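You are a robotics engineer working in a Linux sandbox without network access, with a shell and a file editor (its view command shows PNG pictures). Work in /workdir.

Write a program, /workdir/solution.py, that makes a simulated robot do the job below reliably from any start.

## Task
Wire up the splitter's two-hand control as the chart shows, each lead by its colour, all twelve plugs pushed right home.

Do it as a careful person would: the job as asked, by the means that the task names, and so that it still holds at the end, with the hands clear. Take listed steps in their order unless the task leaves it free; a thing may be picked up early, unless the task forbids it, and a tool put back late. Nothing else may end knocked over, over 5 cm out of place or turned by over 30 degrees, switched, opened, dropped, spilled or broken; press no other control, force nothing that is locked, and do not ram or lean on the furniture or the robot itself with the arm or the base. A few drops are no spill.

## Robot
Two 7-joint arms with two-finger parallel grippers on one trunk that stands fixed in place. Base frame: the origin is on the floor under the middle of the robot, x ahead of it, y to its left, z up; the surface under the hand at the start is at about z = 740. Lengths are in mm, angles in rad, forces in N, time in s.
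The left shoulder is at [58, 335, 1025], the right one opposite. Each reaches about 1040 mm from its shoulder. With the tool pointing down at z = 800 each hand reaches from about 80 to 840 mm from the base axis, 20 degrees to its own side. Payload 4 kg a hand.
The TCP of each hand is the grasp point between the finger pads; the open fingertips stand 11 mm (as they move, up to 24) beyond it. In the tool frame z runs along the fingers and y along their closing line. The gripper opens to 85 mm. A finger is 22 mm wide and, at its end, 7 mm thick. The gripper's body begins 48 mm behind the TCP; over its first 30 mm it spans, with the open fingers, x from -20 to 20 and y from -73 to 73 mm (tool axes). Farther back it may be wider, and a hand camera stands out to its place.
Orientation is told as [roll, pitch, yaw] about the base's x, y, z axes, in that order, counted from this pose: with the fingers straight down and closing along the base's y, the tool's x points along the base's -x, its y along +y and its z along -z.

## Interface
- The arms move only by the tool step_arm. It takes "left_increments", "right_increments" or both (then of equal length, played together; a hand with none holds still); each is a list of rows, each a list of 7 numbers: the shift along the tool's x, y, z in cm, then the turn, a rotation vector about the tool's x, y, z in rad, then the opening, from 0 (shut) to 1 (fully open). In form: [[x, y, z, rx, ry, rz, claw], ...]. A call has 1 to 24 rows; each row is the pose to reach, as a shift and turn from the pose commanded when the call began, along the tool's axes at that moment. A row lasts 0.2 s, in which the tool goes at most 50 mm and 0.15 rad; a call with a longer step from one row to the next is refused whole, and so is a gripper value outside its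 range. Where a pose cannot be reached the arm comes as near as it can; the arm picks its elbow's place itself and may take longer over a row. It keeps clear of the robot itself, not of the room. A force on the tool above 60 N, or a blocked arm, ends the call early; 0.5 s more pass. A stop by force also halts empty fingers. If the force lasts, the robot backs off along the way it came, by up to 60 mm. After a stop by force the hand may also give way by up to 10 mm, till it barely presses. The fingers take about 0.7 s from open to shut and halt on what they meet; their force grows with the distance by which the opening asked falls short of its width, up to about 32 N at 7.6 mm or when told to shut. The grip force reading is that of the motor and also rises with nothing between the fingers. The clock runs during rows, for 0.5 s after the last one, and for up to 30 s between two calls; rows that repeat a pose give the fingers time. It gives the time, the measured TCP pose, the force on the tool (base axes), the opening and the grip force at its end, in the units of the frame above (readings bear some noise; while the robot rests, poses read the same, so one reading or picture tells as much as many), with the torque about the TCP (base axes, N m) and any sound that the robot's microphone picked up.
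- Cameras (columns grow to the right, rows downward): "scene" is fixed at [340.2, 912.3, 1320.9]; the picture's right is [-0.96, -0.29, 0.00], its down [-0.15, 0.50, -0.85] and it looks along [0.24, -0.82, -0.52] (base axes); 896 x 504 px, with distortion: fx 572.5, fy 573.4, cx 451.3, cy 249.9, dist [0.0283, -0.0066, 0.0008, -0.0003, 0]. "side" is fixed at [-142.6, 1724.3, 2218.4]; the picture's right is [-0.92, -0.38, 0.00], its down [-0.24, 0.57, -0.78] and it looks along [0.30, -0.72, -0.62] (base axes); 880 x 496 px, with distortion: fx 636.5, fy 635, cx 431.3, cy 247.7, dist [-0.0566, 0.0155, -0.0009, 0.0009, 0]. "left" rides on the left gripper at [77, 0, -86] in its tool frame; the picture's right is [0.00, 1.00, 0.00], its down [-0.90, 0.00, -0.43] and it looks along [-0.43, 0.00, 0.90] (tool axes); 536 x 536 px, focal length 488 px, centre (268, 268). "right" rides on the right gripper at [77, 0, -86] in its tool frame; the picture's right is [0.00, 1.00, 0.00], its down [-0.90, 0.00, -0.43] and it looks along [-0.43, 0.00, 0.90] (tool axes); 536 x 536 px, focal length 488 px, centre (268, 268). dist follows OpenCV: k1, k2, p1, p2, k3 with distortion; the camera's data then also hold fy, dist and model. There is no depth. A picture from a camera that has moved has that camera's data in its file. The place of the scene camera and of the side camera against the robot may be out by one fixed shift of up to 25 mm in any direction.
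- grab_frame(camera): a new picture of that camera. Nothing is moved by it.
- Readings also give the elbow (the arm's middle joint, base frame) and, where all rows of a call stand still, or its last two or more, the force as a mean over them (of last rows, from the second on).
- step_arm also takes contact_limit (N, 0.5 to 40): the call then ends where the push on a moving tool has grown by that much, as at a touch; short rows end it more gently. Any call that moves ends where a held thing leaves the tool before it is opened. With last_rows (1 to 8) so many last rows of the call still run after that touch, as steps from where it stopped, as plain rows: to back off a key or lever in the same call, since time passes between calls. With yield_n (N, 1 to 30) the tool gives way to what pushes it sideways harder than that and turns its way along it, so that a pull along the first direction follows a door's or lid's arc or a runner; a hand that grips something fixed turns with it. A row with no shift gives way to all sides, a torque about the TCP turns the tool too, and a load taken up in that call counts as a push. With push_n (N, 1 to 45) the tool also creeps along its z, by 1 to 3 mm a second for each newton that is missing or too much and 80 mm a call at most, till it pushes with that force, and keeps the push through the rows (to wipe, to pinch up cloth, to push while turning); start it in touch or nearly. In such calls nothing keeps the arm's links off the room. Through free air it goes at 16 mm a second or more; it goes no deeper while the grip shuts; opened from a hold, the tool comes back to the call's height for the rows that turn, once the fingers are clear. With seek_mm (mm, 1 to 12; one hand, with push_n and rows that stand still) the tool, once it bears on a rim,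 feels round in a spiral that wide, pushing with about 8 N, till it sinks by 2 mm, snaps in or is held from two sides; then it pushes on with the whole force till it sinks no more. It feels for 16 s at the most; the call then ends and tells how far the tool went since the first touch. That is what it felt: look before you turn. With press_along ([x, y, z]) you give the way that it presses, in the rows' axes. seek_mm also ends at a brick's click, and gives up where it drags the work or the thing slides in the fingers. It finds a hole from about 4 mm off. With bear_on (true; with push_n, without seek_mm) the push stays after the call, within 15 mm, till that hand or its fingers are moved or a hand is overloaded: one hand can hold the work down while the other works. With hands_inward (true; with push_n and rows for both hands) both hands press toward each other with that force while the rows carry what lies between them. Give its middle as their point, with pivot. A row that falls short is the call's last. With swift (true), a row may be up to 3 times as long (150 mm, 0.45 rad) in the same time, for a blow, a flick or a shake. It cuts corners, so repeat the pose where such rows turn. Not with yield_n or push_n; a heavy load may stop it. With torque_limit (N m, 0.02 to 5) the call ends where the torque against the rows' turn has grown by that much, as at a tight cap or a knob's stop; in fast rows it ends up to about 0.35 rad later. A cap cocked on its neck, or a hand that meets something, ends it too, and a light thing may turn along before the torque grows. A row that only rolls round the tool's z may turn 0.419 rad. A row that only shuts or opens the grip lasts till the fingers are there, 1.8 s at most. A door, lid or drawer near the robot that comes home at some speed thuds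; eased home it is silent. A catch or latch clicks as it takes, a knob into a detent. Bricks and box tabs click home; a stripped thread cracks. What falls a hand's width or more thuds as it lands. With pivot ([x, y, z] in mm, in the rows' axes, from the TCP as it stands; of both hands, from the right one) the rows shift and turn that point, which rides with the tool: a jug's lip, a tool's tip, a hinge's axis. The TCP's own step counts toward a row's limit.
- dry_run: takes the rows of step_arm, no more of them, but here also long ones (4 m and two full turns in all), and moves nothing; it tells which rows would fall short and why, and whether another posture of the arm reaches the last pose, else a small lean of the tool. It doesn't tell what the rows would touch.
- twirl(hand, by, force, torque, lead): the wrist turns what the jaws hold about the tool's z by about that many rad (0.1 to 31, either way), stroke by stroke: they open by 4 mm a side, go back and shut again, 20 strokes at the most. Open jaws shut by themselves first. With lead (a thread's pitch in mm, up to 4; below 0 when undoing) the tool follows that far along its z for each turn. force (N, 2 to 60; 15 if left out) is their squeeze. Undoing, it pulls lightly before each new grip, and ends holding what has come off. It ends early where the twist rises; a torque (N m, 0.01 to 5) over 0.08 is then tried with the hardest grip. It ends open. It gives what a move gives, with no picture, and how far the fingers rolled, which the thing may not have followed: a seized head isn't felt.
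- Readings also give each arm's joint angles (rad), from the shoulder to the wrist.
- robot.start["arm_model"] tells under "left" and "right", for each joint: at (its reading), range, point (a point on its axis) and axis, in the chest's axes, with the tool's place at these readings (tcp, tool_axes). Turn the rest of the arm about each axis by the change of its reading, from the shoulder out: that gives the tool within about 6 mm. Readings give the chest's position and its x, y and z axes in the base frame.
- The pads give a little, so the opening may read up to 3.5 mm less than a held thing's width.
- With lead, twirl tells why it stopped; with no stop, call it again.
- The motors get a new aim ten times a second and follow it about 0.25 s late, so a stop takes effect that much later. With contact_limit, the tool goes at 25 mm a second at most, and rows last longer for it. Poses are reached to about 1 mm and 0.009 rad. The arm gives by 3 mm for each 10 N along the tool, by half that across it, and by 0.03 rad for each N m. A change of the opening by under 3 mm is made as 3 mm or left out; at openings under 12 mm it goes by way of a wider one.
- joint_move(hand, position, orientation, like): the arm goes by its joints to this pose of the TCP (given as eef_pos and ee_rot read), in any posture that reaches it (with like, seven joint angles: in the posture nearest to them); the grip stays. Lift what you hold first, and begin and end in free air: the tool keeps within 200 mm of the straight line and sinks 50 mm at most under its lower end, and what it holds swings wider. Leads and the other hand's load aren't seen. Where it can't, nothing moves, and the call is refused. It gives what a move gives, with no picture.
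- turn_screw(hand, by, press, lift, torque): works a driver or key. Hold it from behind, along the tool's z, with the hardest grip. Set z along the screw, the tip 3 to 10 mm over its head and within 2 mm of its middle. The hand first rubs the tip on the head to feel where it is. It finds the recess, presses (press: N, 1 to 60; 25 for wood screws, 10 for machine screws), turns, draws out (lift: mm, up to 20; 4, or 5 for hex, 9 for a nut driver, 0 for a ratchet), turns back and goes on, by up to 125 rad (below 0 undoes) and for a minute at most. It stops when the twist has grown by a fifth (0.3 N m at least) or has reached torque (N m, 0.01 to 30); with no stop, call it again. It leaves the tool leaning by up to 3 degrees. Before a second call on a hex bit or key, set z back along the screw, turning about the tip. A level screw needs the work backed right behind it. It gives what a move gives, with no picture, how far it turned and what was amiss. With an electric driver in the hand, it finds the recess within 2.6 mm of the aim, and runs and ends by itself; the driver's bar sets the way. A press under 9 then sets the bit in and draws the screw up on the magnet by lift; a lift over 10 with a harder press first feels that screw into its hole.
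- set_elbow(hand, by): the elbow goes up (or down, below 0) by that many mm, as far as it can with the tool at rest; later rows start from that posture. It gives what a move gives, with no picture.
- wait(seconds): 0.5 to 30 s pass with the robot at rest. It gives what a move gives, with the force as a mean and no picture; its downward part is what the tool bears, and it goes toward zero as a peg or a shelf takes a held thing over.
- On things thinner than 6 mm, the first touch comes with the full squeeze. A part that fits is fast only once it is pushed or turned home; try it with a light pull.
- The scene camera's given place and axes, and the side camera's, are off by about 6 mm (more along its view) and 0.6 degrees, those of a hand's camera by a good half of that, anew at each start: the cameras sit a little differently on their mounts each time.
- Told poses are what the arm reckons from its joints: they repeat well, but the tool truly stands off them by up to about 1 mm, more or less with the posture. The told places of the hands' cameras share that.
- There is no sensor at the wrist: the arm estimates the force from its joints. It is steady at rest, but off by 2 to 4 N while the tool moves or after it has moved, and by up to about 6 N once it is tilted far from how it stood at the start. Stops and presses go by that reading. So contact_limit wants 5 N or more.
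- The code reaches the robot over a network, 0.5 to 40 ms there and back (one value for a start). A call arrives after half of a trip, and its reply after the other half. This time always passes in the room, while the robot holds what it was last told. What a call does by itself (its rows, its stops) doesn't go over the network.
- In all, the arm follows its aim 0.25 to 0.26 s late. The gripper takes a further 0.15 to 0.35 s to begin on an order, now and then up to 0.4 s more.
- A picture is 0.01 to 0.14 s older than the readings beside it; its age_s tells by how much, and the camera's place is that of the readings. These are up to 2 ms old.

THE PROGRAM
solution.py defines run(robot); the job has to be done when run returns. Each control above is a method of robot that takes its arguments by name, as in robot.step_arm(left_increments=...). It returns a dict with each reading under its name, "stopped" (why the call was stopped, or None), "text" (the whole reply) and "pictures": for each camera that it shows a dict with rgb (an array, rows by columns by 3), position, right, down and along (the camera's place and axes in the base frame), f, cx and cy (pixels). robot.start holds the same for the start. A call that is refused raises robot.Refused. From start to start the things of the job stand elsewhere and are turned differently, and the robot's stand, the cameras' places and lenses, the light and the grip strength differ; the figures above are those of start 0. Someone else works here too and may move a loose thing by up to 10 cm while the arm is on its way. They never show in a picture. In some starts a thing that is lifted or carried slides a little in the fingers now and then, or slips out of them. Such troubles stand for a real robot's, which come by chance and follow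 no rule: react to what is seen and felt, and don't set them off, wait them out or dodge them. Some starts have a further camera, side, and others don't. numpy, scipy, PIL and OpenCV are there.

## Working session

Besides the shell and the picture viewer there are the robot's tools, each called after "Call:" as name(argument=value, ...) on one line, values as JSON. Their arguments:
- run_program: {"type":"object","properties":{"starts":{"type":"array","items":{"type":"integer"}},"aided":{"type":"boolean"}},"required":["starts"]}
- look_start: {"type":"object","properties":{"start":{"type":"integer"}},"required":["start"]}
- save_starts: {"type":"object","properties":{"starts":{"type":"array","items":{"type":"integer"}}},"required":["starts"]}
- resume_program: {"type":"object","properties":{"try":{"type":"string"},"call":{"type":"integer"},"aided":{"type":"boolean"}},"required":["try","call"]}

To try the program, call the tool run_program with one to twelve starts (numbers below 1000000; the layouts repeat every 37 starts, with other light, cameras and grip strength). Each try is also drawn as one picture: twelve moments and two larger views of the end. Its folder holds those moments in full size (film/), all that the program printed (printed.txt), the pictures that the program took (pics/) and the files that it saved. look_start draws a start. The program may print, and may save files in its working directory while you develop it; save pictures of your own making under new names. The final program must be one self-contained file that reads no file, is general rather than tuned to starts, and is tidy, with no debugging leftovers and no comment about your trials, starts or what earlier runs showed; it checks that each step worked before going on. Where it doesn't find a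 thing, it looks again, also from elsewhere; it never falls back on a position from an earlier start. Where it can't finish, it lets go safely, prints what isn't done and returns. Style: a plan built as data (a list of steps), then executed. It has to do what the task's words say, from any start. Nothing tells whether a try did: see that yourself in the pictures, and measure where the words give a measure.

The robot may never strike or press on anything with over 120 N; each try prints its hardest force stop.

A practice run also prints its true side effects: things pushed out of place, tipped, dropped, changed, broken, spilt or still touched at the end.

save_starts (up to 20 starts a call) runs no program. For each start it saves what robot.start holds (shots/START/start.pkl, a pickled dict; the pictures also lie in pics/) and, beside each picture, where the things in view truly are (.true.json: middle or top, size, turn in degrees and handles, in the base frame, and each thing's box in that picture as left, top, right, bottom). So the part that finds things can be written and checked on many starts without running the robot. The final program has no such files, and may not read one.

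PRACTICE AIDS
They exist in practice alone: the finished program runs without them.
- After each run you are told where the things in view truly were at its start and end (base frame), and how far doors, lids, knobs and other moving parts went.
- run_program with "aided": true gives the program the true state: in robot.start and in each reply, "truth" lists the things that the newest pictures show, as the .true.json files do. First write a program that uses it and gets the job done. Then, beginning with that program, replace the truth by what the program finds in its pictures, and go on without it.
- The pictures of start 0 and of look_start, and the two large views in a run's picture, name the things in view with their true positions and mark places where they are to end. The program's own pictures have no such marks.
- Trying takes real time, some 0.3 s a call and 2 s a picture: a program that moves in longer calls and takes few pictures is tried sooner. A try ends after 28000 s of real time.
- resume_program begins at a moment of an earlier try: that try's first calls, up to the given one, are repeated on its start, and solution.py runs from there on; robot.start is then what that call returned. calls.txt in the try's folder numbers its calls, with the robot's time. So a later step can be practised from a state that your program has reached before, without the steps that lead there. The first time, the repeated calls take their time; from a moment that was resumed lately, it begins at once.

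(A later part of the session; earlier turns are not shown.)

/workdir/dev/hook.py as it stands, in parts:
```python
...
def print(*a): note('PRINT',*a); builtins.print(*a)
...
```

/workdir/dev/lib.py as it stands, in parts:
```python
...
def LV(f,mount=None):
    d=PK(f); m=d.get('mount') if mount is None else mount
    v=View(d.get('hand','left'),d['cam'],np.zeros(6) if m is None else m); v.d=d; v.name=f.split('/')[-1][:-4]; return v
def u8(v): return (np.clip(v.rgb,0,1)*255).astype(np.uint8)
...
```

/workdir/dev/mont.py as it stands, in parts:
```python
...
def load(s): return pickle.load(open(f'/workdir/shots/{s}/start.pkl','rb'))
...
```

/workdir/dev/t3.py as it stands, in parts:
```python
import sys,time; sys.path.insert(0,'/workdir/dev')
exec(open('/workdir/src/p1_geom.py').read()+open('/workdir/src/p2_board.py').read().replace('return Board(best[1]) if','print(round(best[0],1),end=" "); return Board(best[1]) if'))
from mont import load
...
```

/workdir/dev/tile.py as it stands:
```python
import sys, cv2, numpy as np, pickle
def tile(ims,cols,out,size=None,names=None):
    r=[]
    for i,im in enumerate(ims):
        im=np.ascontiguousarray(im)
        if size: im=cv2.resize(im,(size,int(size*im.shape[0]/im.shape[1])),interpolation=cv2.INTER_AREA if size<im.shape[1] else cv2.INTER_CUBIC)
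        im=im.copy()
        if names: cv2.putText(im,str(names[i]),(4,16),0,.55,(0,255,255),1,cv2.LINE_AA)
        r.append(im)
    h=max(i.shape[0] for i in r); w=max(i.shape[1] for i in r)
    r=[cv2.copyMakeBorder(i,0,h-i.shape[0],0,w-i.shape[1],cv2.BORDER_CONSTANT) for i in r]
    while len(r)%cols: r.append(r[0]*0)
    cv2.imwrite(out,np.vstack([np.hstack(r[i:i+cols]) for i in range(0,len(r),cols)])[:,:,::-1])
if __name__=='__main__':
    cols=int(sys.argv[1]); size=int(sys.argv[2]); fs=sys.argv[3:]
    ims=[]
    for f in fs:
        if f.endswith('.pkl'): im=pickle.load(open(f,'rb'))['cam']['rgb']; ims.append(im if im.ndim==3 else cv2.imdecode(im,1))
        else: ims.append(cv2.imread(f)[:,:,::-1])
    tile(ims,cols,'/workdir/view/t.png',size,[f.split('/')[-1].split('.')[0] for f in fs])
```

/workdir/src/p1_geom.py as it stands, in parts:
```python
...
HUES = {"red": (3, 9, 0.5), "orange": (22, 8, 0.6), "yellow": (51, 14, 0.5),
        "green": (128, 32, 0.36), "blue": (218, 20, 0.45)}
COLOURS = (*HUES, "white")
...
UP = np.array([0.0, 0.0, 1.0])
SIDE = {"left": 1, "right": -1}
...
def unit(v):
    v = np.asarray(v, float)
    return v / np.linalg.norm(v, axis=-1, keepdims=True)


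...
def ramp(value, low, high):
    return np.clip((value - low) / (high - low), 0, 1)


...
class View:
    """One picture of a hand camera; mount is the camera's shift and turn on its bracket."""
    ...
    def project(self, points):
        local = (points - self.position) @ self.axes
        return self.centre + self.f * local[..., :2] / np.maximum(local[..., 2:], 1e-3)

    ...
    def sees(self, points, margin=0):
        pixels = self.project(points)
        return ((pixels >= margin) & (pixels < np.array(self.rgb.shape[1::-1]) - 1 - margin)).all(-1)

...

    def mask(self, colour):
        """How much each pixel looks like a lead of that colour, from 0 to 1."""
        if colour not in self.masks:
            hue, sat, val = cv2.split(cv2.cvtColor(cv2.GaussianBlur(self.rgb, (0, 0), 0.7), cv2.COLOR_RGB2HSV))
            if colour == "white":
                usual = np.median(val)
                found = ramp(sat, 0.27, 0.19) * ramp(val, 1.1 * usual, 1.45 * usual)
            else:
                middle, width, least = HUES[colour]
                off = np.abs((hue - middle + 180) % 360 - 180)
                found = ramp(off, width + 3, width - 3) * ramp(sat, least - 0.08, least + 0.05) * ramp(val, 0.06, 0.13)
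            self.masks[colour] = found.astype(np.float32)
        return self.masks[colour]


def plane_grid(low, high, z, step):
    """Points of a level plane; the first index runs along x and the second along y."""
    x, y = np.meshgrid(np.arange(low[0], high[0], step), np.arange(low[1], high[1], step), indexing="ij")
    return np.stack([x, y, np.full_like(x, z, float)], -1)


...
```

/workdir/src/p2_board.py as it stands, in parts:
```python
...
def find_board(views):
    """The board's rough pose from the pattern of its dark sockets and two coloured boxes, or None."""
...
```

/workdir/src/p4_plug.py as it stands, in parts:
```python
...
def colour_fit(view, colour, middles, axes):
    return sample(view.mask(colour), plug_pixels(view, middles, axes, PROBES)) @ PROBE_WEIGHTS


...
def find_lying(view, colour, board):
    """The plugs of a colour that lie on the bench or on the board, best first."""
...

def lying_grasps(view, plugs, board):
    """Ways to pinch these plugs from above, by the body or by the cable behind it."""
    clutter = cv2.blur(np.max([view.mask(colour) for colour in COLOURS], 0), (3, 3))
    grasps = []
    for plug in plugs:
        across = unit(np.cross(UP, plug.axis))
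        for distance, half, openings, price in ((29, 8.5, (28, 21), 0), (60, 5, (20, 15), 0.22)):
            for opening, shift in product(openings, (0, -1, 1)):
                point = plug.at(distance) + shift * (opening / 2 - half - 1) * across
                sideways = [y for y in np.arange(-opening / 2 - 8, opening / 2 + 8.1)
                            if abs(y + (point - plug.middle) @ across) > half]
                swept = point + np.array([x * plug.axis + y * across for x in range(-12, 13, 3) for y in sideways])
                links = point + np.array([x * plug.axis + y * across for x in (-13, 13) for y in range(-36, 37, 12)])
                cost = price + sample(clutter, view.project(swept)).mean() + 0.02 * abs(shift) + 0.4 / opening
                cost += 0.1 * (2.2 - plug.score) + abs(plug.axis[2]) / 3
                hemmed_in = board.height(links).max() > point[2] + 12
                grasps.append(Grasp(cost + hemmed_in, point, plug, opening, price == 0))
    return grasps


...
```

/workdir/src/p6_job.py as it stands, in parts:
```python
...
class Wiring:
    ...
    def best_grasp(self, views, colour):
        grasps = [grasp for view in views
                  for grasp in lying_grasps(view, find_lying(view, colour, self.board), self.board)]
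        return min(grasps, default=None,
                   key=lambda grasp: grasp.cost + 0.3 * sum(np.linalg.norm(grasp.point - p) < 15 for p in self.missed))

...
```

View /workdir/view/t.png

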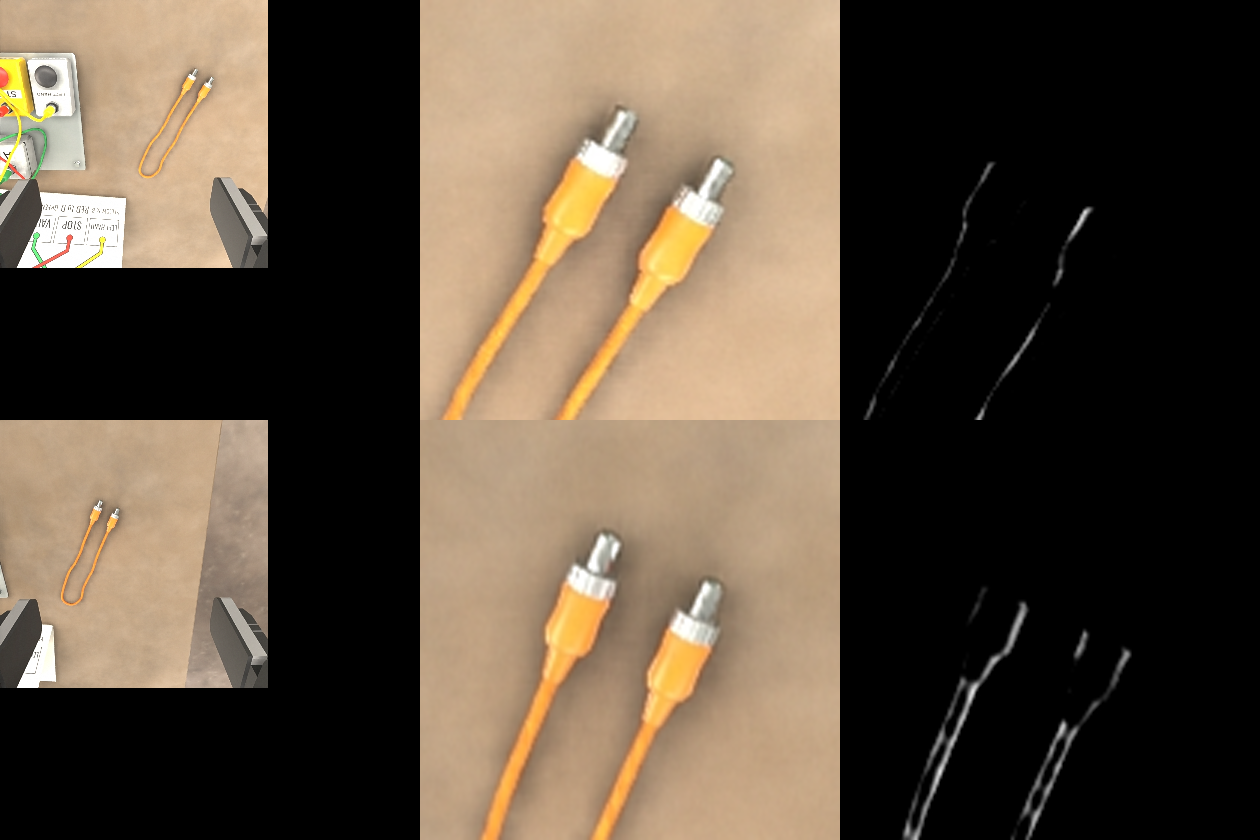

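```bash
cd /workdir; cat > dev/t25.py <<'E'
exec(open('/workdir/dev/lib.py').read())
from multiprocessing import Pool
def one(f):
    d=pickle.load(open(f,'rb'))
    if not d.get('truth') or d.get('mount') is None or not any(k in d.get('tag','') for k in('spot_lead','pick_up','watch_hanging','take_hanging')): return []
    v=LV(f); soft=cv2.GaussianBlur(v.rgb,(0,0),.7); hsv=cv2.cvtColor(soft,cv2.COLOR_RGB2HSV); out=[]
    for t in d['truth']:
        if not t['name'].endswith(' plug'): continue
        c=np.array(t['centre'],float); lying=c[2]<760; hang=900<c[2]<1100 and 'hang' in d['tag']
        if not(lying or hang) or not v.sees(c,20): continue
        u=v.project(c); r=int(5*v.f/np.linalg.norm(c-v.position))+1
        P=cv2.getRectSubPix(soft,(2*r+1,2*r+1),tuple(map(float,u))).reshape(-1,1,3); H=cv2.cvtColor(P,cv2.COLOR_RGB2HSV)[:,0]; P=P[:,0]
        col=t['name'].split()[0]
        k=H[:,1]>np.percentile(H[:,1],60) if col!='white' else H[:,2]>np.percentile(H[:,2],60)
        if k.sum()<3: continue
        out.append((f,col,lying,np.median(P[k],0),np.median(soft.reshape(-1,3),0)))
    return out
fs=sorted(glob.glob('runs/01[89]*/p*.pkl')+glob.glob('runs/02*/p*.pkl'))
with Pool(4) as p: R=sum(p.map(one,fs,chunksize=20),[])
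pickle.dump(R,open('dev/colours.pkl','wb')); print(len(R))
E
python dev/t25.py; cat > dev/t26.py <<'E'
import pickle,numpy as np,cv2
R=pickle.load(open('dev/colours.pkl','rb'))
im=np.full((1000,1500,3),255,np.uint8); C=dict(red=(0,0,255),orange=(0,140,255),yellow=(0,190,190),green=(0,160,0),blue=(255,0,0),white=(90,90,90))
for f,col,ly,p,bg in R:
    h,s,v=cv2.cvtColor(p[None,None].astype(np.float32),cv2.COLOR_RGB2HSV)[0,0]; h=(h+20)%360
    if h<100:
        cv2.circle(im,(int(h*7),int(495-v*480)),2,C[col],-1 if ly else 1)
        cv2.circle(im,(int(h*7),int(995-s*480)),2,C[col],-1 if ly else 1)
    cv2.circle(im,(750+int(v*700),int(495-s*480)),2,C[col],-1 if ly else 1)
    if p[0]>.96: cv2.circle(im,(750+int(p[1]*700),int(995-p[2]*480)),2,C[col],-1 if ly else 1)
for h in range(-20,81,10): cv2.line(im,((h+20)*7,0),((h+20)*7,1000),(200,200,200)); cv2.putText(im,str(h),((h+20)*7,510),0,.4,(0,0,0))
for k in range(11): cv2.line(im,(750+70*k,0),(750+70*k,1000),(200,200,200)); cv2.line(im,(0,495-48*k),(1500,495-48*k),(220,220,220)); cv2.line(im,(0,995-48*k),(1500,995-48*k),(220,220,220))
cv2.imwrite('view/t.png',im)
E
python dev/t26.py
```

```text
6423
```

View /workdir/view/t.png

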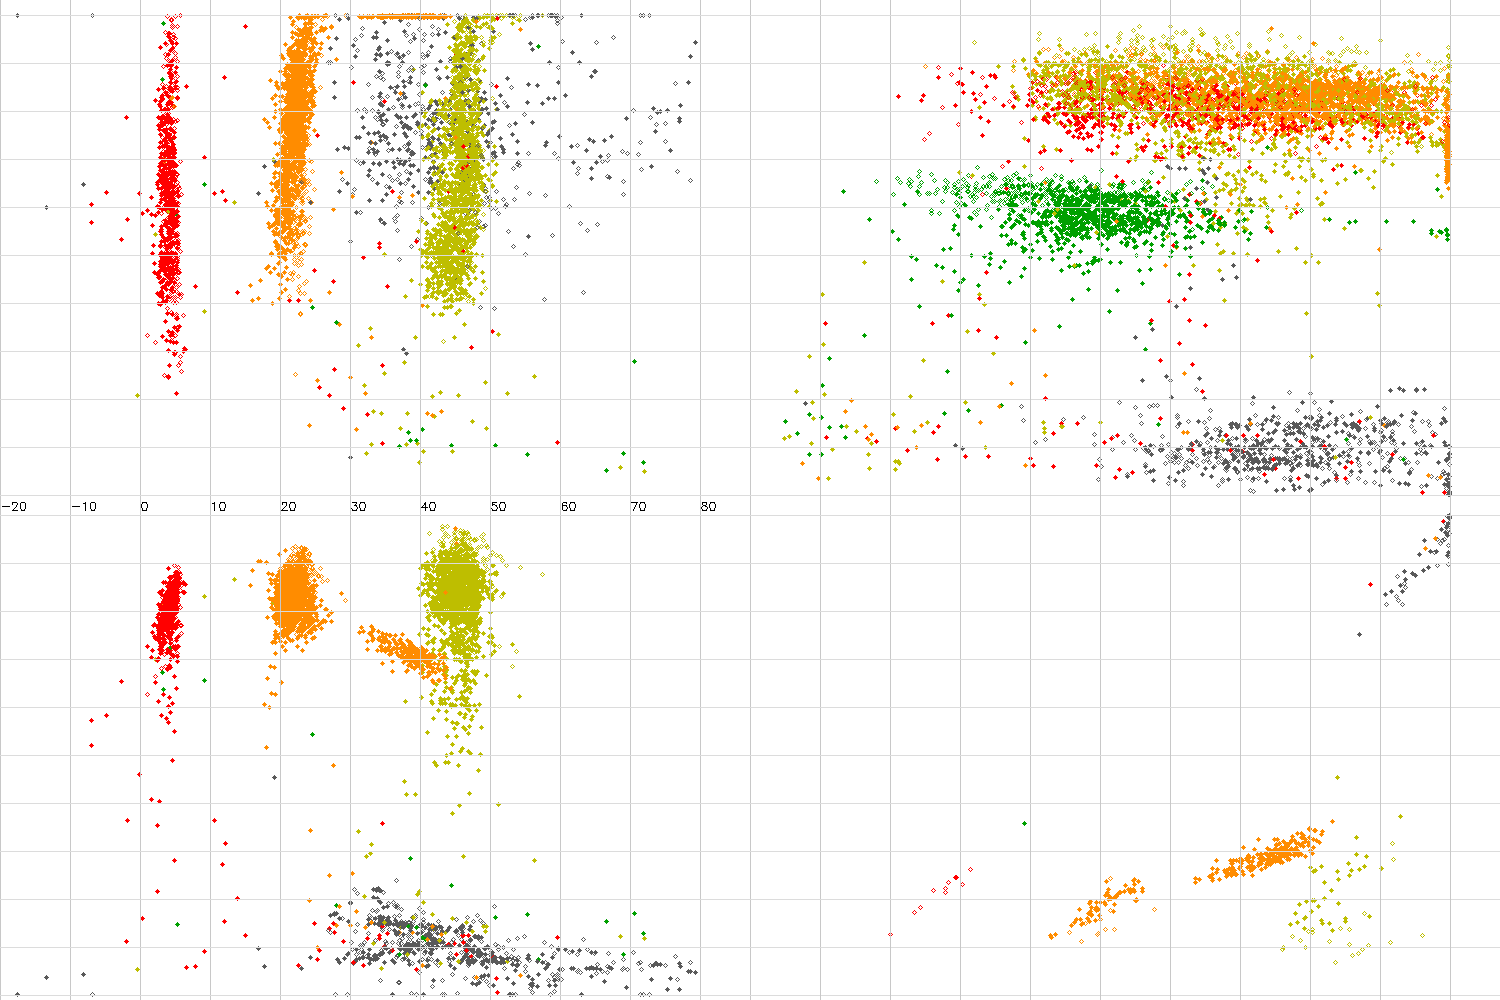

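```bash
cd /workdir; cat > dev/t27.py <<'E'
import pickle,numpy as np,cv2,glob,re
from collections import defaultdict
R=pickle.load(open('dev/colours.pkl','rb'))
im=np.full((720,1440,3),255,np.uint8); C=dict(orange=(0,140,255),yellow=(0,190,190),white=(90,90,90))
S=defaultdict(list)
for f,col,ly,p,bg in R:
    if ly: S[(int(re.search(r'start(\d+)',f).group(1)),f.split('_')[-1][0])].append(bg.max())
    if col in C: cv2.circle(im,(int(bg.max()*700)+720*(not ly),int(710-p[1]*700)),2,C[col],-1 if p[0]>.96 else 1)
for k in range(11):
    for o in(0,720): cv2.line(im,(o+70*k,0),(o+70*k,720),(200,200,200))
    cv2.line(im,(0,710-70*k),(1440,710-70*k),(220,220,220))
cv2.imwrite('view/t.png',im)
print(sorted([(round(float(np.median(v)),2),round(float(np.max(v)),2),k) for k,v in S.items()])[-8:])
o=[]
for s in range(40):
    st=pickle.load(open(f'shots/{s}/start.pkl','rb'))
    o.append((s,*[round(float(np.median(np.asarray(st['pictures'][c]['rgb']).max(-1)))/255,2) for c in('left','right','scene')]))
print(sorted(o,key=lambda x:-max(x[1:3]))[:10], sorted(o,key=lambda x:min(x[1:3]))[:5])
E
python dev/t27.py
```

```text
[(0.43, 0.56, (17, 'l')), (0.44, 0.5, (26, 'l')), (0.45, 0.52, (27, 'l')), (0.47, 0.58, (14, 'l')), (0.47, 0.6, (26, 'r')), (0.52, 0.61, (29, 'l')), (0.52, 0.62, (5, 'l')), (0.78, 0.93, (31, 'l'))]
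[(31, 0.78, 0.45, 0.38), (26, 0.44, 0.58, 0.48), (29, 0.55, 0.39, 0.38), (5, 0.49, 0.54, 0.49), (11, 0.51, 0.47, 0.42), (38, 0.4, 0.51, 0.44), (14, 0.44, 0.49, 0.46), (27, 0.48, 0.42, 0.39), (21, 0.47, 0.42, 0.43), (30, 0.38, 0.46, 0.39)] [(23, 0.38, 0.31, 0.36), (2, 0.33, 0.39, 0.36), (37, 0.37, 0.33, 0.4), (10, 0.39, 0.35, 0.41), (12, 0.35, 0.36, 0.4)]
```

View /workdir/view/t.png

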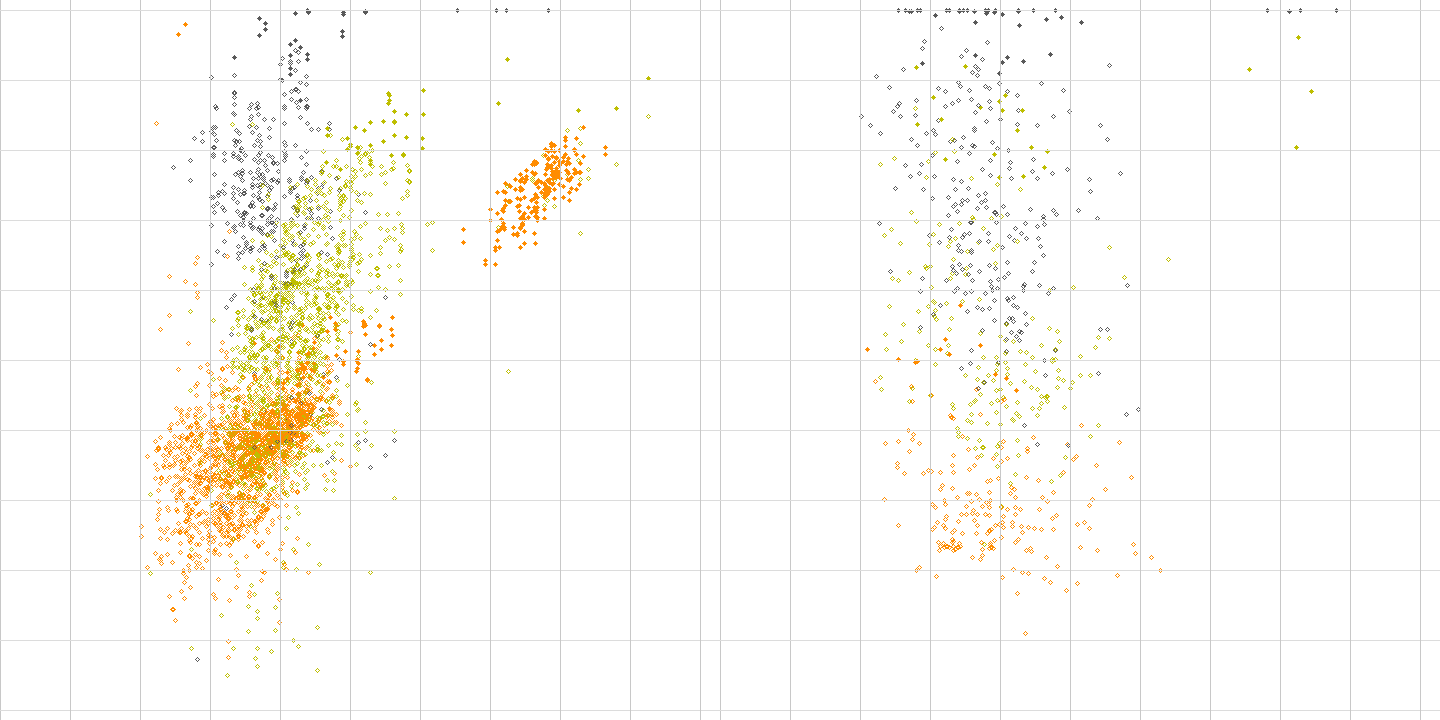

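Call:
save_starts(starts=[1000,1001,1002,1003,1004,1005,1006,1007,1008,1009,1010,1011,1012,1013,1014,1015,1016,1017,1018,1019])

```text
shots/1000: start.pkl, pics/000_scene.true.json, pics/000_right.true.json, pics/000_left.true.json, pics/000_side.true.json
shots/1001: start.pkl, pics/000_scene.true.json, pics/000_right.true.json, pics/000_left.true.json, pics/000_side.true.json
shots/1002: start.pkl, pics/000_scene.true.json, pics/000_right.true.json, pics/000_left.true.json, pics/000_side.true.json
shots/1003: start.pkl, pics/000_scene.true.json, pics/000_right.true.json, pics/000_left.true.json, pics/000_side.true.json
shots/1004: start.pkl, pics/000_scene.true.json, pics/000_right.true.json, pics/000_left.true.json, pics/000_side.true.json
shots/1005: start.pkl, pics/000_scene.true.json, pics/000_right.true.json, pics/000_left.true.json, pics/000_side.true.json
shots/1006: start.pkl, pics/000_scene.true.json, pics/000_right.true.json, pics/000_left.true.json, pics/000_side.true.json
shots/1007: start.pkl, pics/000_scene.true.json, pics/000_right.true.json, pics/000_left.true.json, pics/000_side.true.json
shots/1008: start.pkl, pics/000_scene.true.json, pics/000_right.true.json, pics/000_left.true.json, pics/000_side.true.json
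shots/1009: start.pkl, pics/000_scene.true.json, pics/000_right.true.json, pics/000_left.true.json, pics/000_side.true.json
shots/1010: start.pkl, pics/000_scene.true.json, pics/000_right.true.json, pics/000_left.true.json, pics/000_side.true.json
shots/1011: start.pkl, pics/000_scene.true.json, pics/000_right.true.json, pics/000_left.true.json, pics/000_side.true.json
shots/1012: start.pkl, pics/000_scene.true.json, pics/000_right.true.json, pics/000_left.true.json, pics/000_side.true.json
shots/1013: start.pkl, pics/000_scene.true.json, pics/000_right.true.json, pics/000_left.true.json, pics/000_side.true.json
shots/1014: start.pkl, pics/000_scene.true.json, pics/000_right.true.json, pics/000_left.true.json, pics/000_side.true.json
shots/1015: start.pkl, pics/000_scene.true.json, pics/000_right.true.json, pics/000_left.true.json, pics/000_side.true.json
shots/1016: start.pkl, pics/000_scene.true.json, pics/000_right.true.json, pics/000_left.true.json, pics/000_side.true.json
shots/1017: start.pkl, pics/000_scene.true.json, pics/000_right.true.json, pics/000_left.true.json, pics/000_side.true.json
shots/1018: start.pkl, pics/000_scene.true.json, pics/000_right.true.json, pics/000_left.true.json, pics/000_side.true.json
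shots/1019: start.pkl, pics/000_scene.true.json, pics/000_right.true.json, pics/000_left.true.json, pics/000_side.true.json
```

Call:
save_starts(starts=[1020,1021,1022,1023,1024,1025,1026,1027,1028,1029,1030,1031,1032,1033,1034,1035,1036,1037,1038,1039])

```text
shots/1020: start.pkl, pics/000_scene.true.json, pics/000_right.true.json, pics/000_left.true.json, pics/000_side.true.json
shots/1021: start.pkl, pics/000_scene.true.json, pics/000_right.true.json, pics/000_left.true.json, pics/000_side.true.json
shots/1022: start.pkl, pics/000_scene.true.json, pics/000_right.true.json, pics/000_left.true.json, pics/000_side.true.json
shots/1023: start.pkl, pics/000_scene.true.json, pics/000_right.true.json, pics/000_left.true.json, pics/000_side.true.json
shots/1024: start.pkl, pics/000_scene.true.json, pics/000_right.true.json, pics/000_left.true.json, pics/000_side.true.json
shots/1025: start.pkl, pics/000_scene.true.json, pics/000_right.true.json, pics/000_left.true.json, pics/000_side.true.json
shots/1026: start.pkl, pics/000_scene.true.json, pics/000_right.true.json, pics/000_left.true.json, pics/000_side.true.json
shots/1027: start.pkl, pics/000_scene.true.json, pics/000_right.true.json, pics/000_left.true.json, pics/000_side.true.json
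shots/1028: start.pkl, pics/000_scene.true.json, pics/000_right.true.json, pics/000_left.true.json, pics/000_side.true.json
shots/1029: start.pkl, pics/000_scene.true.json, pics/000_right.true.json, pics/000_left.true.json, pics/000_side.true.json
shots/1030: start.pkl, pics/000_scene.true.json, pics/000_right.true.json, pics/000_left.true.json, pics/000_side.true.json
shots/1031: start.pkl, pics/000_scene.true.json, pics/000_right.true.json, pics/000_left.true.json, pics/000_side.true.json
shots/1032: start.pkl, pics/000_scene.true.json, pics/000_right.true.json, pics/000_left.true.json, pics/000_side.true.json
shots/1033: start.pkl, pics/000_scene.true.json, pics/000_right.true.json, pics/000_left.true.json, pics/000_side.true.json
shots/1034: start.pkl, pics/000_scene.true.json, pics/000_right.true.json, pics/000_left.true.json, pics/000_side.true.json
shots/1035: start.pkl, pics/000_scene.true.json, pics/000_right.true.json, pics/000_left.true.json, pics/000_side.true.json
shots/1036: start.pkl, pics/000_scene.true.json, pics/000_right.true.json, pics/000_left.true.json, pics/000_side.true.json
shots/1037: start.pkl, pics/000_scene.true.json, pics/000_right.true.json, pics/000_left.true.json, pics/000_side.true.json
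shots/1038: start.pkl, pics/000_scene.true.json, pics/000_right.true.json, pics/000_left.true.json, pics/000_side.true.json
shots/1039: start.pkl, pics/000_scene.true.json, pics/000_right.true.json, pics/000_left.true.json, pics/000_side.true.json
```

Call:
save_starts(starts=[1040,1041,1042,1043,1044,1045,1046,1047,1048,1049,1050,1051,1052,1053,1054,1055,1056,1057,1058,1059])

```text
shots/1040: start.pkl, pics/000_scene.true.json, pics/000_right.true.json, pics/000_left.true.json, pics/000_side.true.json
shots/1041: start.pkl, pics/000_scene.true.json, pics/000_right.true.json, pics/000_left.true.json, pics/000_side.true.json
shots/1042: start.pkl, pics/000_scene.true.json, pics/000_right.true.json, pics/000_left.true.json, pics/000_side.true.json
shots/1043: start.pkl, pics/000_scene.true.json, pics/000_right.true.json, pics/000_left.true.json, pics/000_side.true.json
shots/1044: start.pkl, pics/000_scene.true.json, pics/000_right.true.json, pics/000_left.true.json, pics/000_side.true.json
shots/1045: start.pkl, pics/000_scene.true.json, pics/000_right.true.json, pics/000_left.true.json, pics/000_side.true.json
shots/1046: start.pkl, pics/000_scene.true.json, pics/000_right.true.json, pics/000_left.true.json, pics/000_side.true.json
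shots/1047: start.pkl, pics/000_scene.true.json, pics/000_right.true.json, pics/000_left.true.json, pics/000_side.true.json
shots/1048: start.pkl, pics/000_scene.true.json, pics/000_right.true.json, pics/000_left.true.json, pics/000_side.true.json
shots/1049: start.pkl, pics/000_scene.true.json, pics/000_right.true.json, pics/000_left.true.json, pics/000_side.true.json
shots/1050: start.pkl, pics/000_scene.true.json, pics/000_right.true.json, pics/000_left.true.json, pics/000_side.true.json
shots/1051: start.pkl, pics/000_scene.true.json, pics/000_right.true.json, pics/000_left.true.json, pics/000_side.true.json
shots/1052: start.pkl, pics/000_scene.true.json, pics/000_right.true.json, pics/000_left.true.json, pics/000_side.true.json
shots/1053: start.pkl, pics/000_scene.true.json, pics/000_right.true.json, pics/000_left.true.json, pics/000_side.true.json
shots/1054: start.pkl, pics/000_scene.true.json, pics/000_right.true.json, pics/000_left.true.json, pics/000_side.true.json
shots/1055: start.pkl, pics/000_scene.true.json, pics/000_right.true.json, pics/000_left.true.json, pics/000_side.true.json
shots/1056: start.pkl, pics/000_scene.true.json, pics/000_right.true.json, pics/000_left.true.json, pics/000_side.true.json
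shots/1057: start.pkl, pics/000_scene.true.json, pics/000_right.true.json, pics/000_left.true.json, pics/000_side.true.json
shots/1058: start.pkl, pics/000_scene.true.json, pics/000_right.true.json, pics/000_left.true.json, pics/000_side.true.json
shots/1059: start.pkl, pics/000_scene.true.json, pics/000_right.true.json, pics/000_left.true.json, pics/000_side.true.json
```

Call:
save_starts(starts=[1060,1061,1062,1063,1064,1065,1066,1067,1068,1069,1070,1071,1072,1073,1074,1075,1076,1077,1078,1079])

```text
shots/1060: start.pkl, pics/000_scene.true.json, pics/000_right.true.json, pics/000_left.true.json, pics/000_side.true.json
shots/1061: start.pkl, pics/000_scene.true.json, pics/000_right.true.json, pics/000_left.true.json, pics/000_side.true.json
shots/1062: start.pkl, pics/000_scene.true.json, pics/000_right.true.json, pics/000_left.true.json, pics/000_side.true.json
shots/1063: start.pkl, pics/000_scene.true.json, pics/000_right.true.json, pics/000_left.true.json, pics/000_side.true.json
shots/1064: start.pkl, pics/000_scene.true.json, pics/000_right.true.json, pics/000_left.true.json, pics/000_side.true.json
shots/1065: start.pkl, pics/000_scene.true.json, pics/000_right.true.json, pics/000_left.true.json, pics/000_side.true.json
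shots/1066: start.pkl, pics/000_scene.true.json, pics/000_right.true.json, pics/000_left.true.json, pics/000_side.true.json
shots/1067: start.pkl, pics/000_scene.true.json, pics/000_right.true.json, pics/000_left.true.json, pics/000_side.true.json
shots/1068: start.pkl, pics/000_scene.true.json, pics/000_right.true.json, pics/000_left.true.json, pics/000_side.true.json
shots/1069: start.pkl, pics/000_scene.true.json, pics/000_right.true.json, pics/000_left.true.json, pics/000_side.true.json
shots/1070: start.pkl, pics/000_scene.true.json, pics/000_right.true.json, pics/000_left.true.json, pics/000_side.true.json
shots/1071: start.pkl, pics/000_scene.true.json, pics/000_right.true.json, pics/000_left.true.json, pics/000_side.true.json
shots/1072: start.pkl, pics/000_scene.true.json, pics/000_right.true.json, pics/000_left.true.json, pics/000_side.true.json
shots/1073: start.pkl, pics/000_scene.true.json, pics/000_right.true.json, pics/000_left.true.json, pics/000_side.true.json
shots/1074: start.pkl, pics/000_scene.true.json, pics/000_right.true.json, pics/000_left.true.json, pics/000_side.true.json
shots/1075: start.pkl, pics/000_scene.true.json, pics/000_right.true.json, pics/000_left.true.json, pics/000_side.true.json
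shots/1076: start.pkl, pics/000_scene.true.json, pics/000_right.true.json, pics/000_left.true.json, pics/000_side.true.json
shots/1077: start.pkl, pics/000_scene.true.json, pics/000_right.true.json, pics/000_left.true.json, pics/000_side.true.json
shots/1078: start.pkl, pics/000_scene.true.json, pics/000_right.true.json, pics/000_left.true.json, pics/000_side.true.json
shots/1079: start.pkl, pics/000_scene.true.json, pics/000_right.true.json, pics/000_left.true.json, pics/000_side.true.json
```

```bash
cd /workdir; cat > dev/t28.py <<'E'
import pickle,numpy as np,cv2,glob,sys
sys.path.insert(0,'dev'); from tile import tile
o=[]
for d in glob.glob('shots/*'):
    st=pickle.load(open(d+'/start.pkl','rb'))
    for c in('left','right'):
        im=np.asarray(st['pictures'][c]['rgb']); f=im.astype(np.float32)/255; m=np.median(f[40:200].reshape(-1,3),0)
        g=f.mean(-1); noise=np.median(np.abs(g-cv2.blur(g,(3,3))))/g.mean(); sharp=np.percentile(np.abs(cv2.Laplacian(cv2.GaussianBlur(g,(0,0),.6),-1)),99.7)/np.percentile(np.abs(cv2.Laplacian(cv2.GaussianBlur(g,(0,0),2),-1)),99.7)
        o.append((d[6:]+c[0],np.median(f.max(-1)),m[0]/m[1],m[2]/m[1],noise,sharp,im))
ims=[];nm=[]
for k,n in enumerate(('val','r/g','b/g','noise','sharp'),1):
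    s=sorted(o,key=lambda x:x[k]); print(n,[(x[0],round(float(x[k]),3)) for x in s[:4]],round(float(s[len(s)//2][k]),3),[(x[0],round(float(x[k]),3)) for x in s[-6:]])
    ims+=[s[0][-1],s[-1][-1]]; nm+=[n+' '+s[0][0],n+' '+s[-1][0]]
tile(ims,5,'view/t.png',300,nm)
E
python dev/t28.py
```

```text
val [('1029l', 0.302), ('1048r', 0.306), ('1037l', 0.31), ('1076l', 0.314)] 0.388 [('5r', 0.537), ('29l', 0.545), ('1010r', 0.565), ('26r', 0.58), ('1040r', 0.584), ('31l', 0.78)]
r/g [('1033r', 0.961), ('1053r', 0.969), ('1074r', 1.0), ('36r', 1.0)] 1.156 [('1063r', 1.25), ('1036l', 1.25), ('23r', 1.268), ('21l', 1.269), ('1072l', 1.271), ('1032l', 1.32)]
b/g [('1017l', 0.716), ('21l', 0.72), ('17l', 0.724), ('1027l', 0.725)] 0.811 [('1054r', 0.942), ('36r', 0.969), ('29r', 0.976), ('1074r', 1.025), ('1053r', 1.072), ('1033r', 1.079)]
noise [('29l', 0.003), ('27l', 0.004), ('1071l', 0.004), ('1069l', 0.004)] 0.009 [('1075r', 0.017), ('13l', 0.017), ('1003l', 0.017), ('23r', 0.017), ('0l', 0.018), ('1075l', 0.019)]
sharp [('1071l', 3.706), ('1010l', 3.726), ('1005l', 3.809), ('1039l', 3.814)] 7.672 [('1077r', 12.914), ('1029r', 13.249), ('1006r', 13.569), ('0r', 13.982), ('1017r', 14.307), ('1057r', 14.635)]
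```

View /workdir/view/t.png

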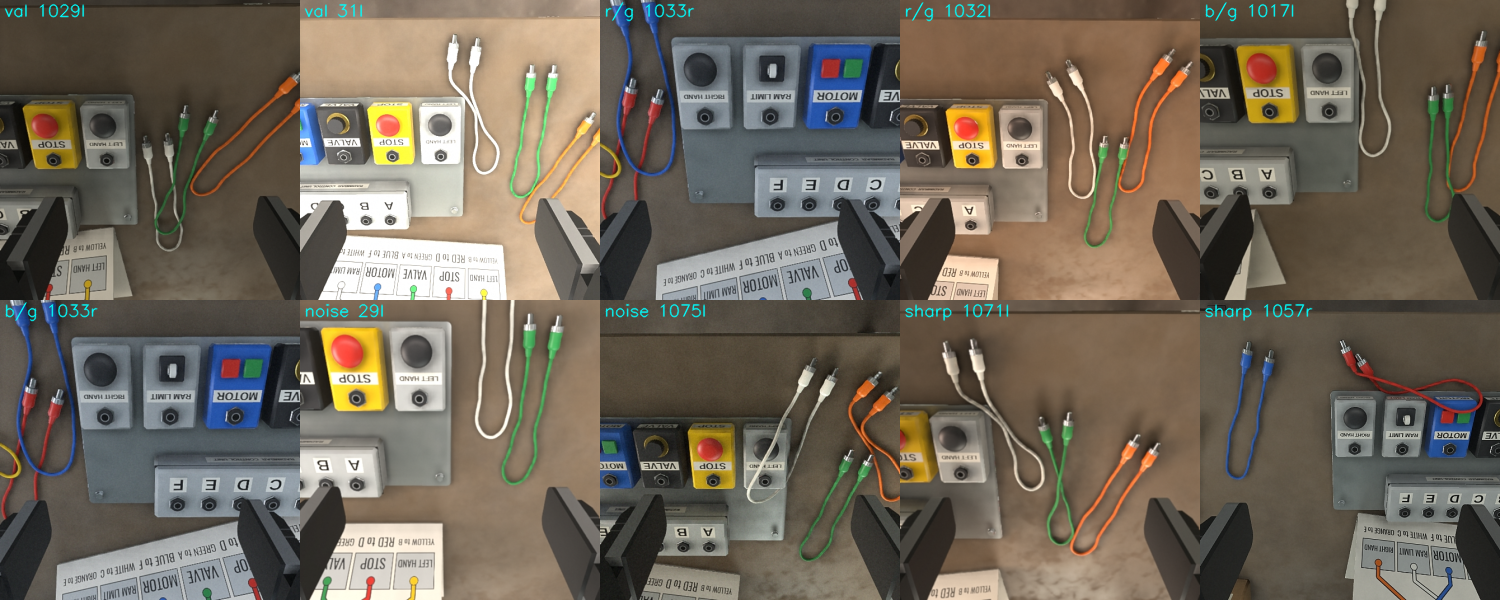

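```bash
cd /workdir; python - <<'E'
import re
p='src/p1_geom.py'; s=open(p).read()
old=s[s.index('    def mask(self, colour):'):s.index('def plane_grid')]
new='''    def burnt_orange(self, soft):
        """Where overexposure makes orange look yellow: its red is cut off, its green is as bright as the bench."""
        bright = self.rgb.max(-1)
        nearby = cv2.medianBlur((255 * bright[::8, ::8]).astype(np.uint8), 21) / 255
        bench = np.minimum(cv2.resize(nearby, bright.shape[::-1]), np.median(bright))
        return (soft[..., 0] > 0.95) & (soft[..., 1] < np.clip(1.18 * bench, 0.68, 0.95))

    def mask(self, colour):
        """How much each pixel looks like a lead of that colour, from 0 to 1."""
        if colour not in self.masks:
            soft = cv2.GaussianBlur(self.rgb, (0, 0), 0.7)
            hue, sat, val = cv2.split(cv2.cvtColor(soft, cv2.COLOR_RGB2HSV))
            if colour == "white":
                usual = np.median(val)
                found = ramp(sat, 0.27, 0.19) * ramp(val, min(1.1 * usual, 0.9), min(1.45 * usual, 0.98))
            else:
                middle, width, least = HUES[colour]
                if colour == "orange":
                    burnt = self.burnt_orange(soft) & (hue > middle) & (hue < 60)
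                    hue, sat = np.where(burnt, middle, hue), sat + 0.1 * burnt
                off = np.abs((hue - middle + 180) % 360 - 180)
                found = ramp(off, width + 3, width - 3) * ramp(sat, least - 0.08, least + 0.05) * ramp(val, 0.06, 0.13)
            self.masks[colour] = found.astype(np.float32)
        return self.masks[colour]


'''
s=s.replace(old,new); open(p,'w').write(s)
p='src/p4_plug.py'; s=open(p).read()
s=s.replace('''def lying_grasps(view, plugs, board):
    """Ways to pinch these plugs from above, by the body or by the cable behind it."""
    clutter = cv2.blur(np.max([view.mask(colour) for colour in COLOURS], 0), (3, 3))
    grasps = []
    for plug in plugs:
        across = unit(np.cross(UP, plug.axis))
''','''def lying_grasps(view, colour, board):
    """Ways to pinch the plugs of a colour from above, by the body or by the cable behind it."""
    clutter = cv2.blur(np.max([view.mask(any_colour) for any_colour in COLOURS], 0), (3, 3))
    grasps = []
    for plug in find_lying(view, colour, board):
        across = unit(np.cross(UP, plug.axis))
        likeness = max(colour_fit(view, other, plug.middle[None], plug.axis[None])[0] for other in HUES if other != colour)
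''')
s=s.replace("cost += 0.1 * (2.2 - plug.score) + abs(plug.axis[2]) / 3\n","cost += 0.1 * (2.2 - plug.score) + abs(plug.axis[2]) / 3 + 2 * ramp(likeness, 0.3, 0.7)\n")
open(p,'w').write(s)
p='src/p6_job.py'; s=open(p).read()
s=s.replace('''        grasps = [grasp for view in views
                  for grasp in lying_grasps(view, find_lying(view, colour, self.board), self.board)]
''','''        grasps = [grasp for view in views for grasp in lying_grasps(view, colour, self.board)]
''')
open(p,'w').write(s)
E
python -c "
import json;d=json.load(open('shots/1033/pics/000_right.true.json'));print(type(d));[print(str(x)[:170]) for x in (d if isinstance(d,list) else d['things'])[:9]]"; nproc
```

```text
<class 'dict'>
{'name': 'green lead', 'centre': [637.0, 233.0, 744.0], 'corners': [[710.0, 183.0, 743.0], [559.0, 300.0, 747.0], [549.0, 290.0, 747.0], [695.0, 165.0, 745.0]], 'top_z': 
{'name': 'green plug', 'centre': [540.0, 312.0, 747.0], 'size': [15.0, 15.0, 50.0], 'yaw': -123.0, 'tilt': 90, 'foot_top_z': [740.0, 755.0]}
{'name': 'green plug', 'centre': [529.0, 301.0, 747.0], 'size': [15.0, 15.0, 50.0], 'yaw': -120.0, 'tilt': 90, 'foot_top_z': [740.0, 755.0]}
{'name': 'yellow lead', 'centre': [557.0, -446.0, 744.0], 'corners': [[634.0, -401.0, 746.0], [620.0, -379.0, 747.0], [466.0, -497.0, 747.0], [486.0, -524.0, 747.0]], 'to
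{'name': 'yellow plug', 'centre': [447.0, -511.0, 747.0], 'size': [15.0, 15.0, 50.0], 'yaw': -53.0, 'tilt': 90, 'foot_top_z': [740.0, 755.0]}
{'name': 'yellow plug', 'centre': [468.0, -538.0, 747.0], 'size': [15.0, 15.0, 50.0], 'yaw': -52.0, 'tilt': 90, 'foot_top_z': [740.0, 755.0]}
{'name': 'white lead', 'centre': [593.0, 231.0, 745.0], 'corners': [[681.0, 227.0, 747.0], [680.0, 251.0, 750.0], [487.0, 232.0, 747.0], [493.0, 207.0, 747.0]], 'top_z': 
{'name': 'white plug', 'centre': [464.0, 231.0, 747.0], 'size': [15.0, 15.0, 50.0], 'yaw': -87.0, 'tilt': 90, 'foot_top_z': [740.0, 755.0]}
{'name': 'white plug', 'centre': [470.0, 204.0, 747.0], 'size': [15.0, 15.0, 50.0], 'yaw': -82.0, 'tilt': 90, 'foot_top_z': [740.0, 755.0]}
2
```

```bash
cd /workdir; cat > dev/t29.py <<'E'
exec(open('/workdir/dev/lib.py').read())
from multiprocessing import Pool
cv2.setNumThreads(1)
def one(a):
    s,target=a
    st=pickle.load(open(f'shots/{s}/start.pkl','rb')); out=[]; V=[]
    for c in('left','right'):
        p=dict(st['pictures'][c])
        if target: p['rgb']=np.clip(np.asarray(p['rgb'],float)*target/np.median(np.asarray(p['rgb']).max(-1)/255),0,255).astype(np.uint8)
        V.append(View(c,p,np.zeros(6)))
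    b=find_board(V)
    if b is None: return [(s,target,'noboard')]
    for v in V:
        T=json.load(open(f'shots/{s}/pics/000_{v.hand}.true.json'))['things']; T=[t for t in T if t['name'].endswith(' plug')]
        for col in COLOURS:
            mine=[np.array(t['centre']) for t in T if t['name']==col+' plug']
            vis=[c for c in mine if v.sees(c,35) and v.project(c)[1]<330]
            G=lying_grasps(v,col,b); g=min(G,key=lambda g:g.cost,default=None)
            near=g and min(T,key=lambda t:np.linalg.norm(t['centre']-g.plug.middle),default=None)
            near=near['name'] if near and np.linalg.norm((near['centre']-g.plug.middle)[:2])<14 else None
            if g is None:
                if vis: out.append((s,target,v.hand,col,'miss',len(vis)))
            elif near!=col+' plug' and (col!='blue' or near): out.append((s,target,v.hand,col,'false',near,len(vis),round(g.plug.score,2),round(g.cost,2),g.plug.middle.round().tolist()))
            else: out.append(('ok',col,g.plug.score))
    return out
jobs=eval(sys.argv[1])
with Pool(2) as p: R=sum(p.map(one,jobs,chunksize=2),[])
for r in R:
    if r[0]!='ok': print(*r)
for col in COLOURS:
    x=[r[2] for r in R if r[0]=='ok' and r[1]==col]; print(col,len(x),np.percentile(x,[0,5,50]).round(2) if x else '')
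E
time python dev/t29.py "[(31,0)]+[(s,0) for s in range(1000,1080)]"
```

```text
31 0 noboard
1036 0 left white miss 1
1038 0 right white false None 0 1.65 1.13 [554.0, 3.0, 787.0]
1053 0 noboard
1055 0 noboard
1069 0 noboard
1072 0 left white miss 2
red 74 [1.71 1.96 2.13]
orange 58 [1.74 1.95 2.09]
yellow 8 [1.71 1.71 1.92]
green 77 [1.82 1.96 2.08]
blue 60 [1.78 1.87 2.09]
white 70 [1.68 1.75 2.02]
real	4m25.879s
user	8m20.302s
sys	0m16.853s
```

```bash
cd /workdir; cat > dev/t30.py <<'E'
exec(open('/workdir/dev/lib.py').read())
ims=[];nm=[]
for s in(1036,1072):
    st=pickle.load(open(f'shots/{s}/start.pkl','rb')); v=View('left',st['pictures']['left'],np.zeros(6))
    ims+=[u8(v),np.dstack([(v.mask('white')*255).astype(np.uint8)]*3)]; nm+=[s,s]
    GOOD_FIT=1; V=[View(c,st['pictures'][c],np.zeros(6)) for c in SIDE]; print([(p.middle.round(),p.score.round(2)) for p in find_lying(v,'white',find_board(V))][:3])
for s in(1053,1055,1069,31):
    st=pickle.load(open(f'shots/{s}/start.pkl','rb'))
    for c in SIDE: ims.append(np.asarray(st['pictures'][c]['rgb'])); nm.append(f'{s}{c}')
tile(ims,4,'view/t.png',380,nm)
E
python dev/t30.py
```

```text
[(array([506., 271., 787.]), np.float64(1.41)), (array([505., 221., 788.]), np.float64(1.4)), (array([763., 158., 749.]), np.float64(1.37))]
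[(array([669., 125., 787.]), np.float64(1.45)), (array([698., 111., 748.]), np.float64(1.41)), (array([664.,  76., 787.]), np.float64(1.37))]
```

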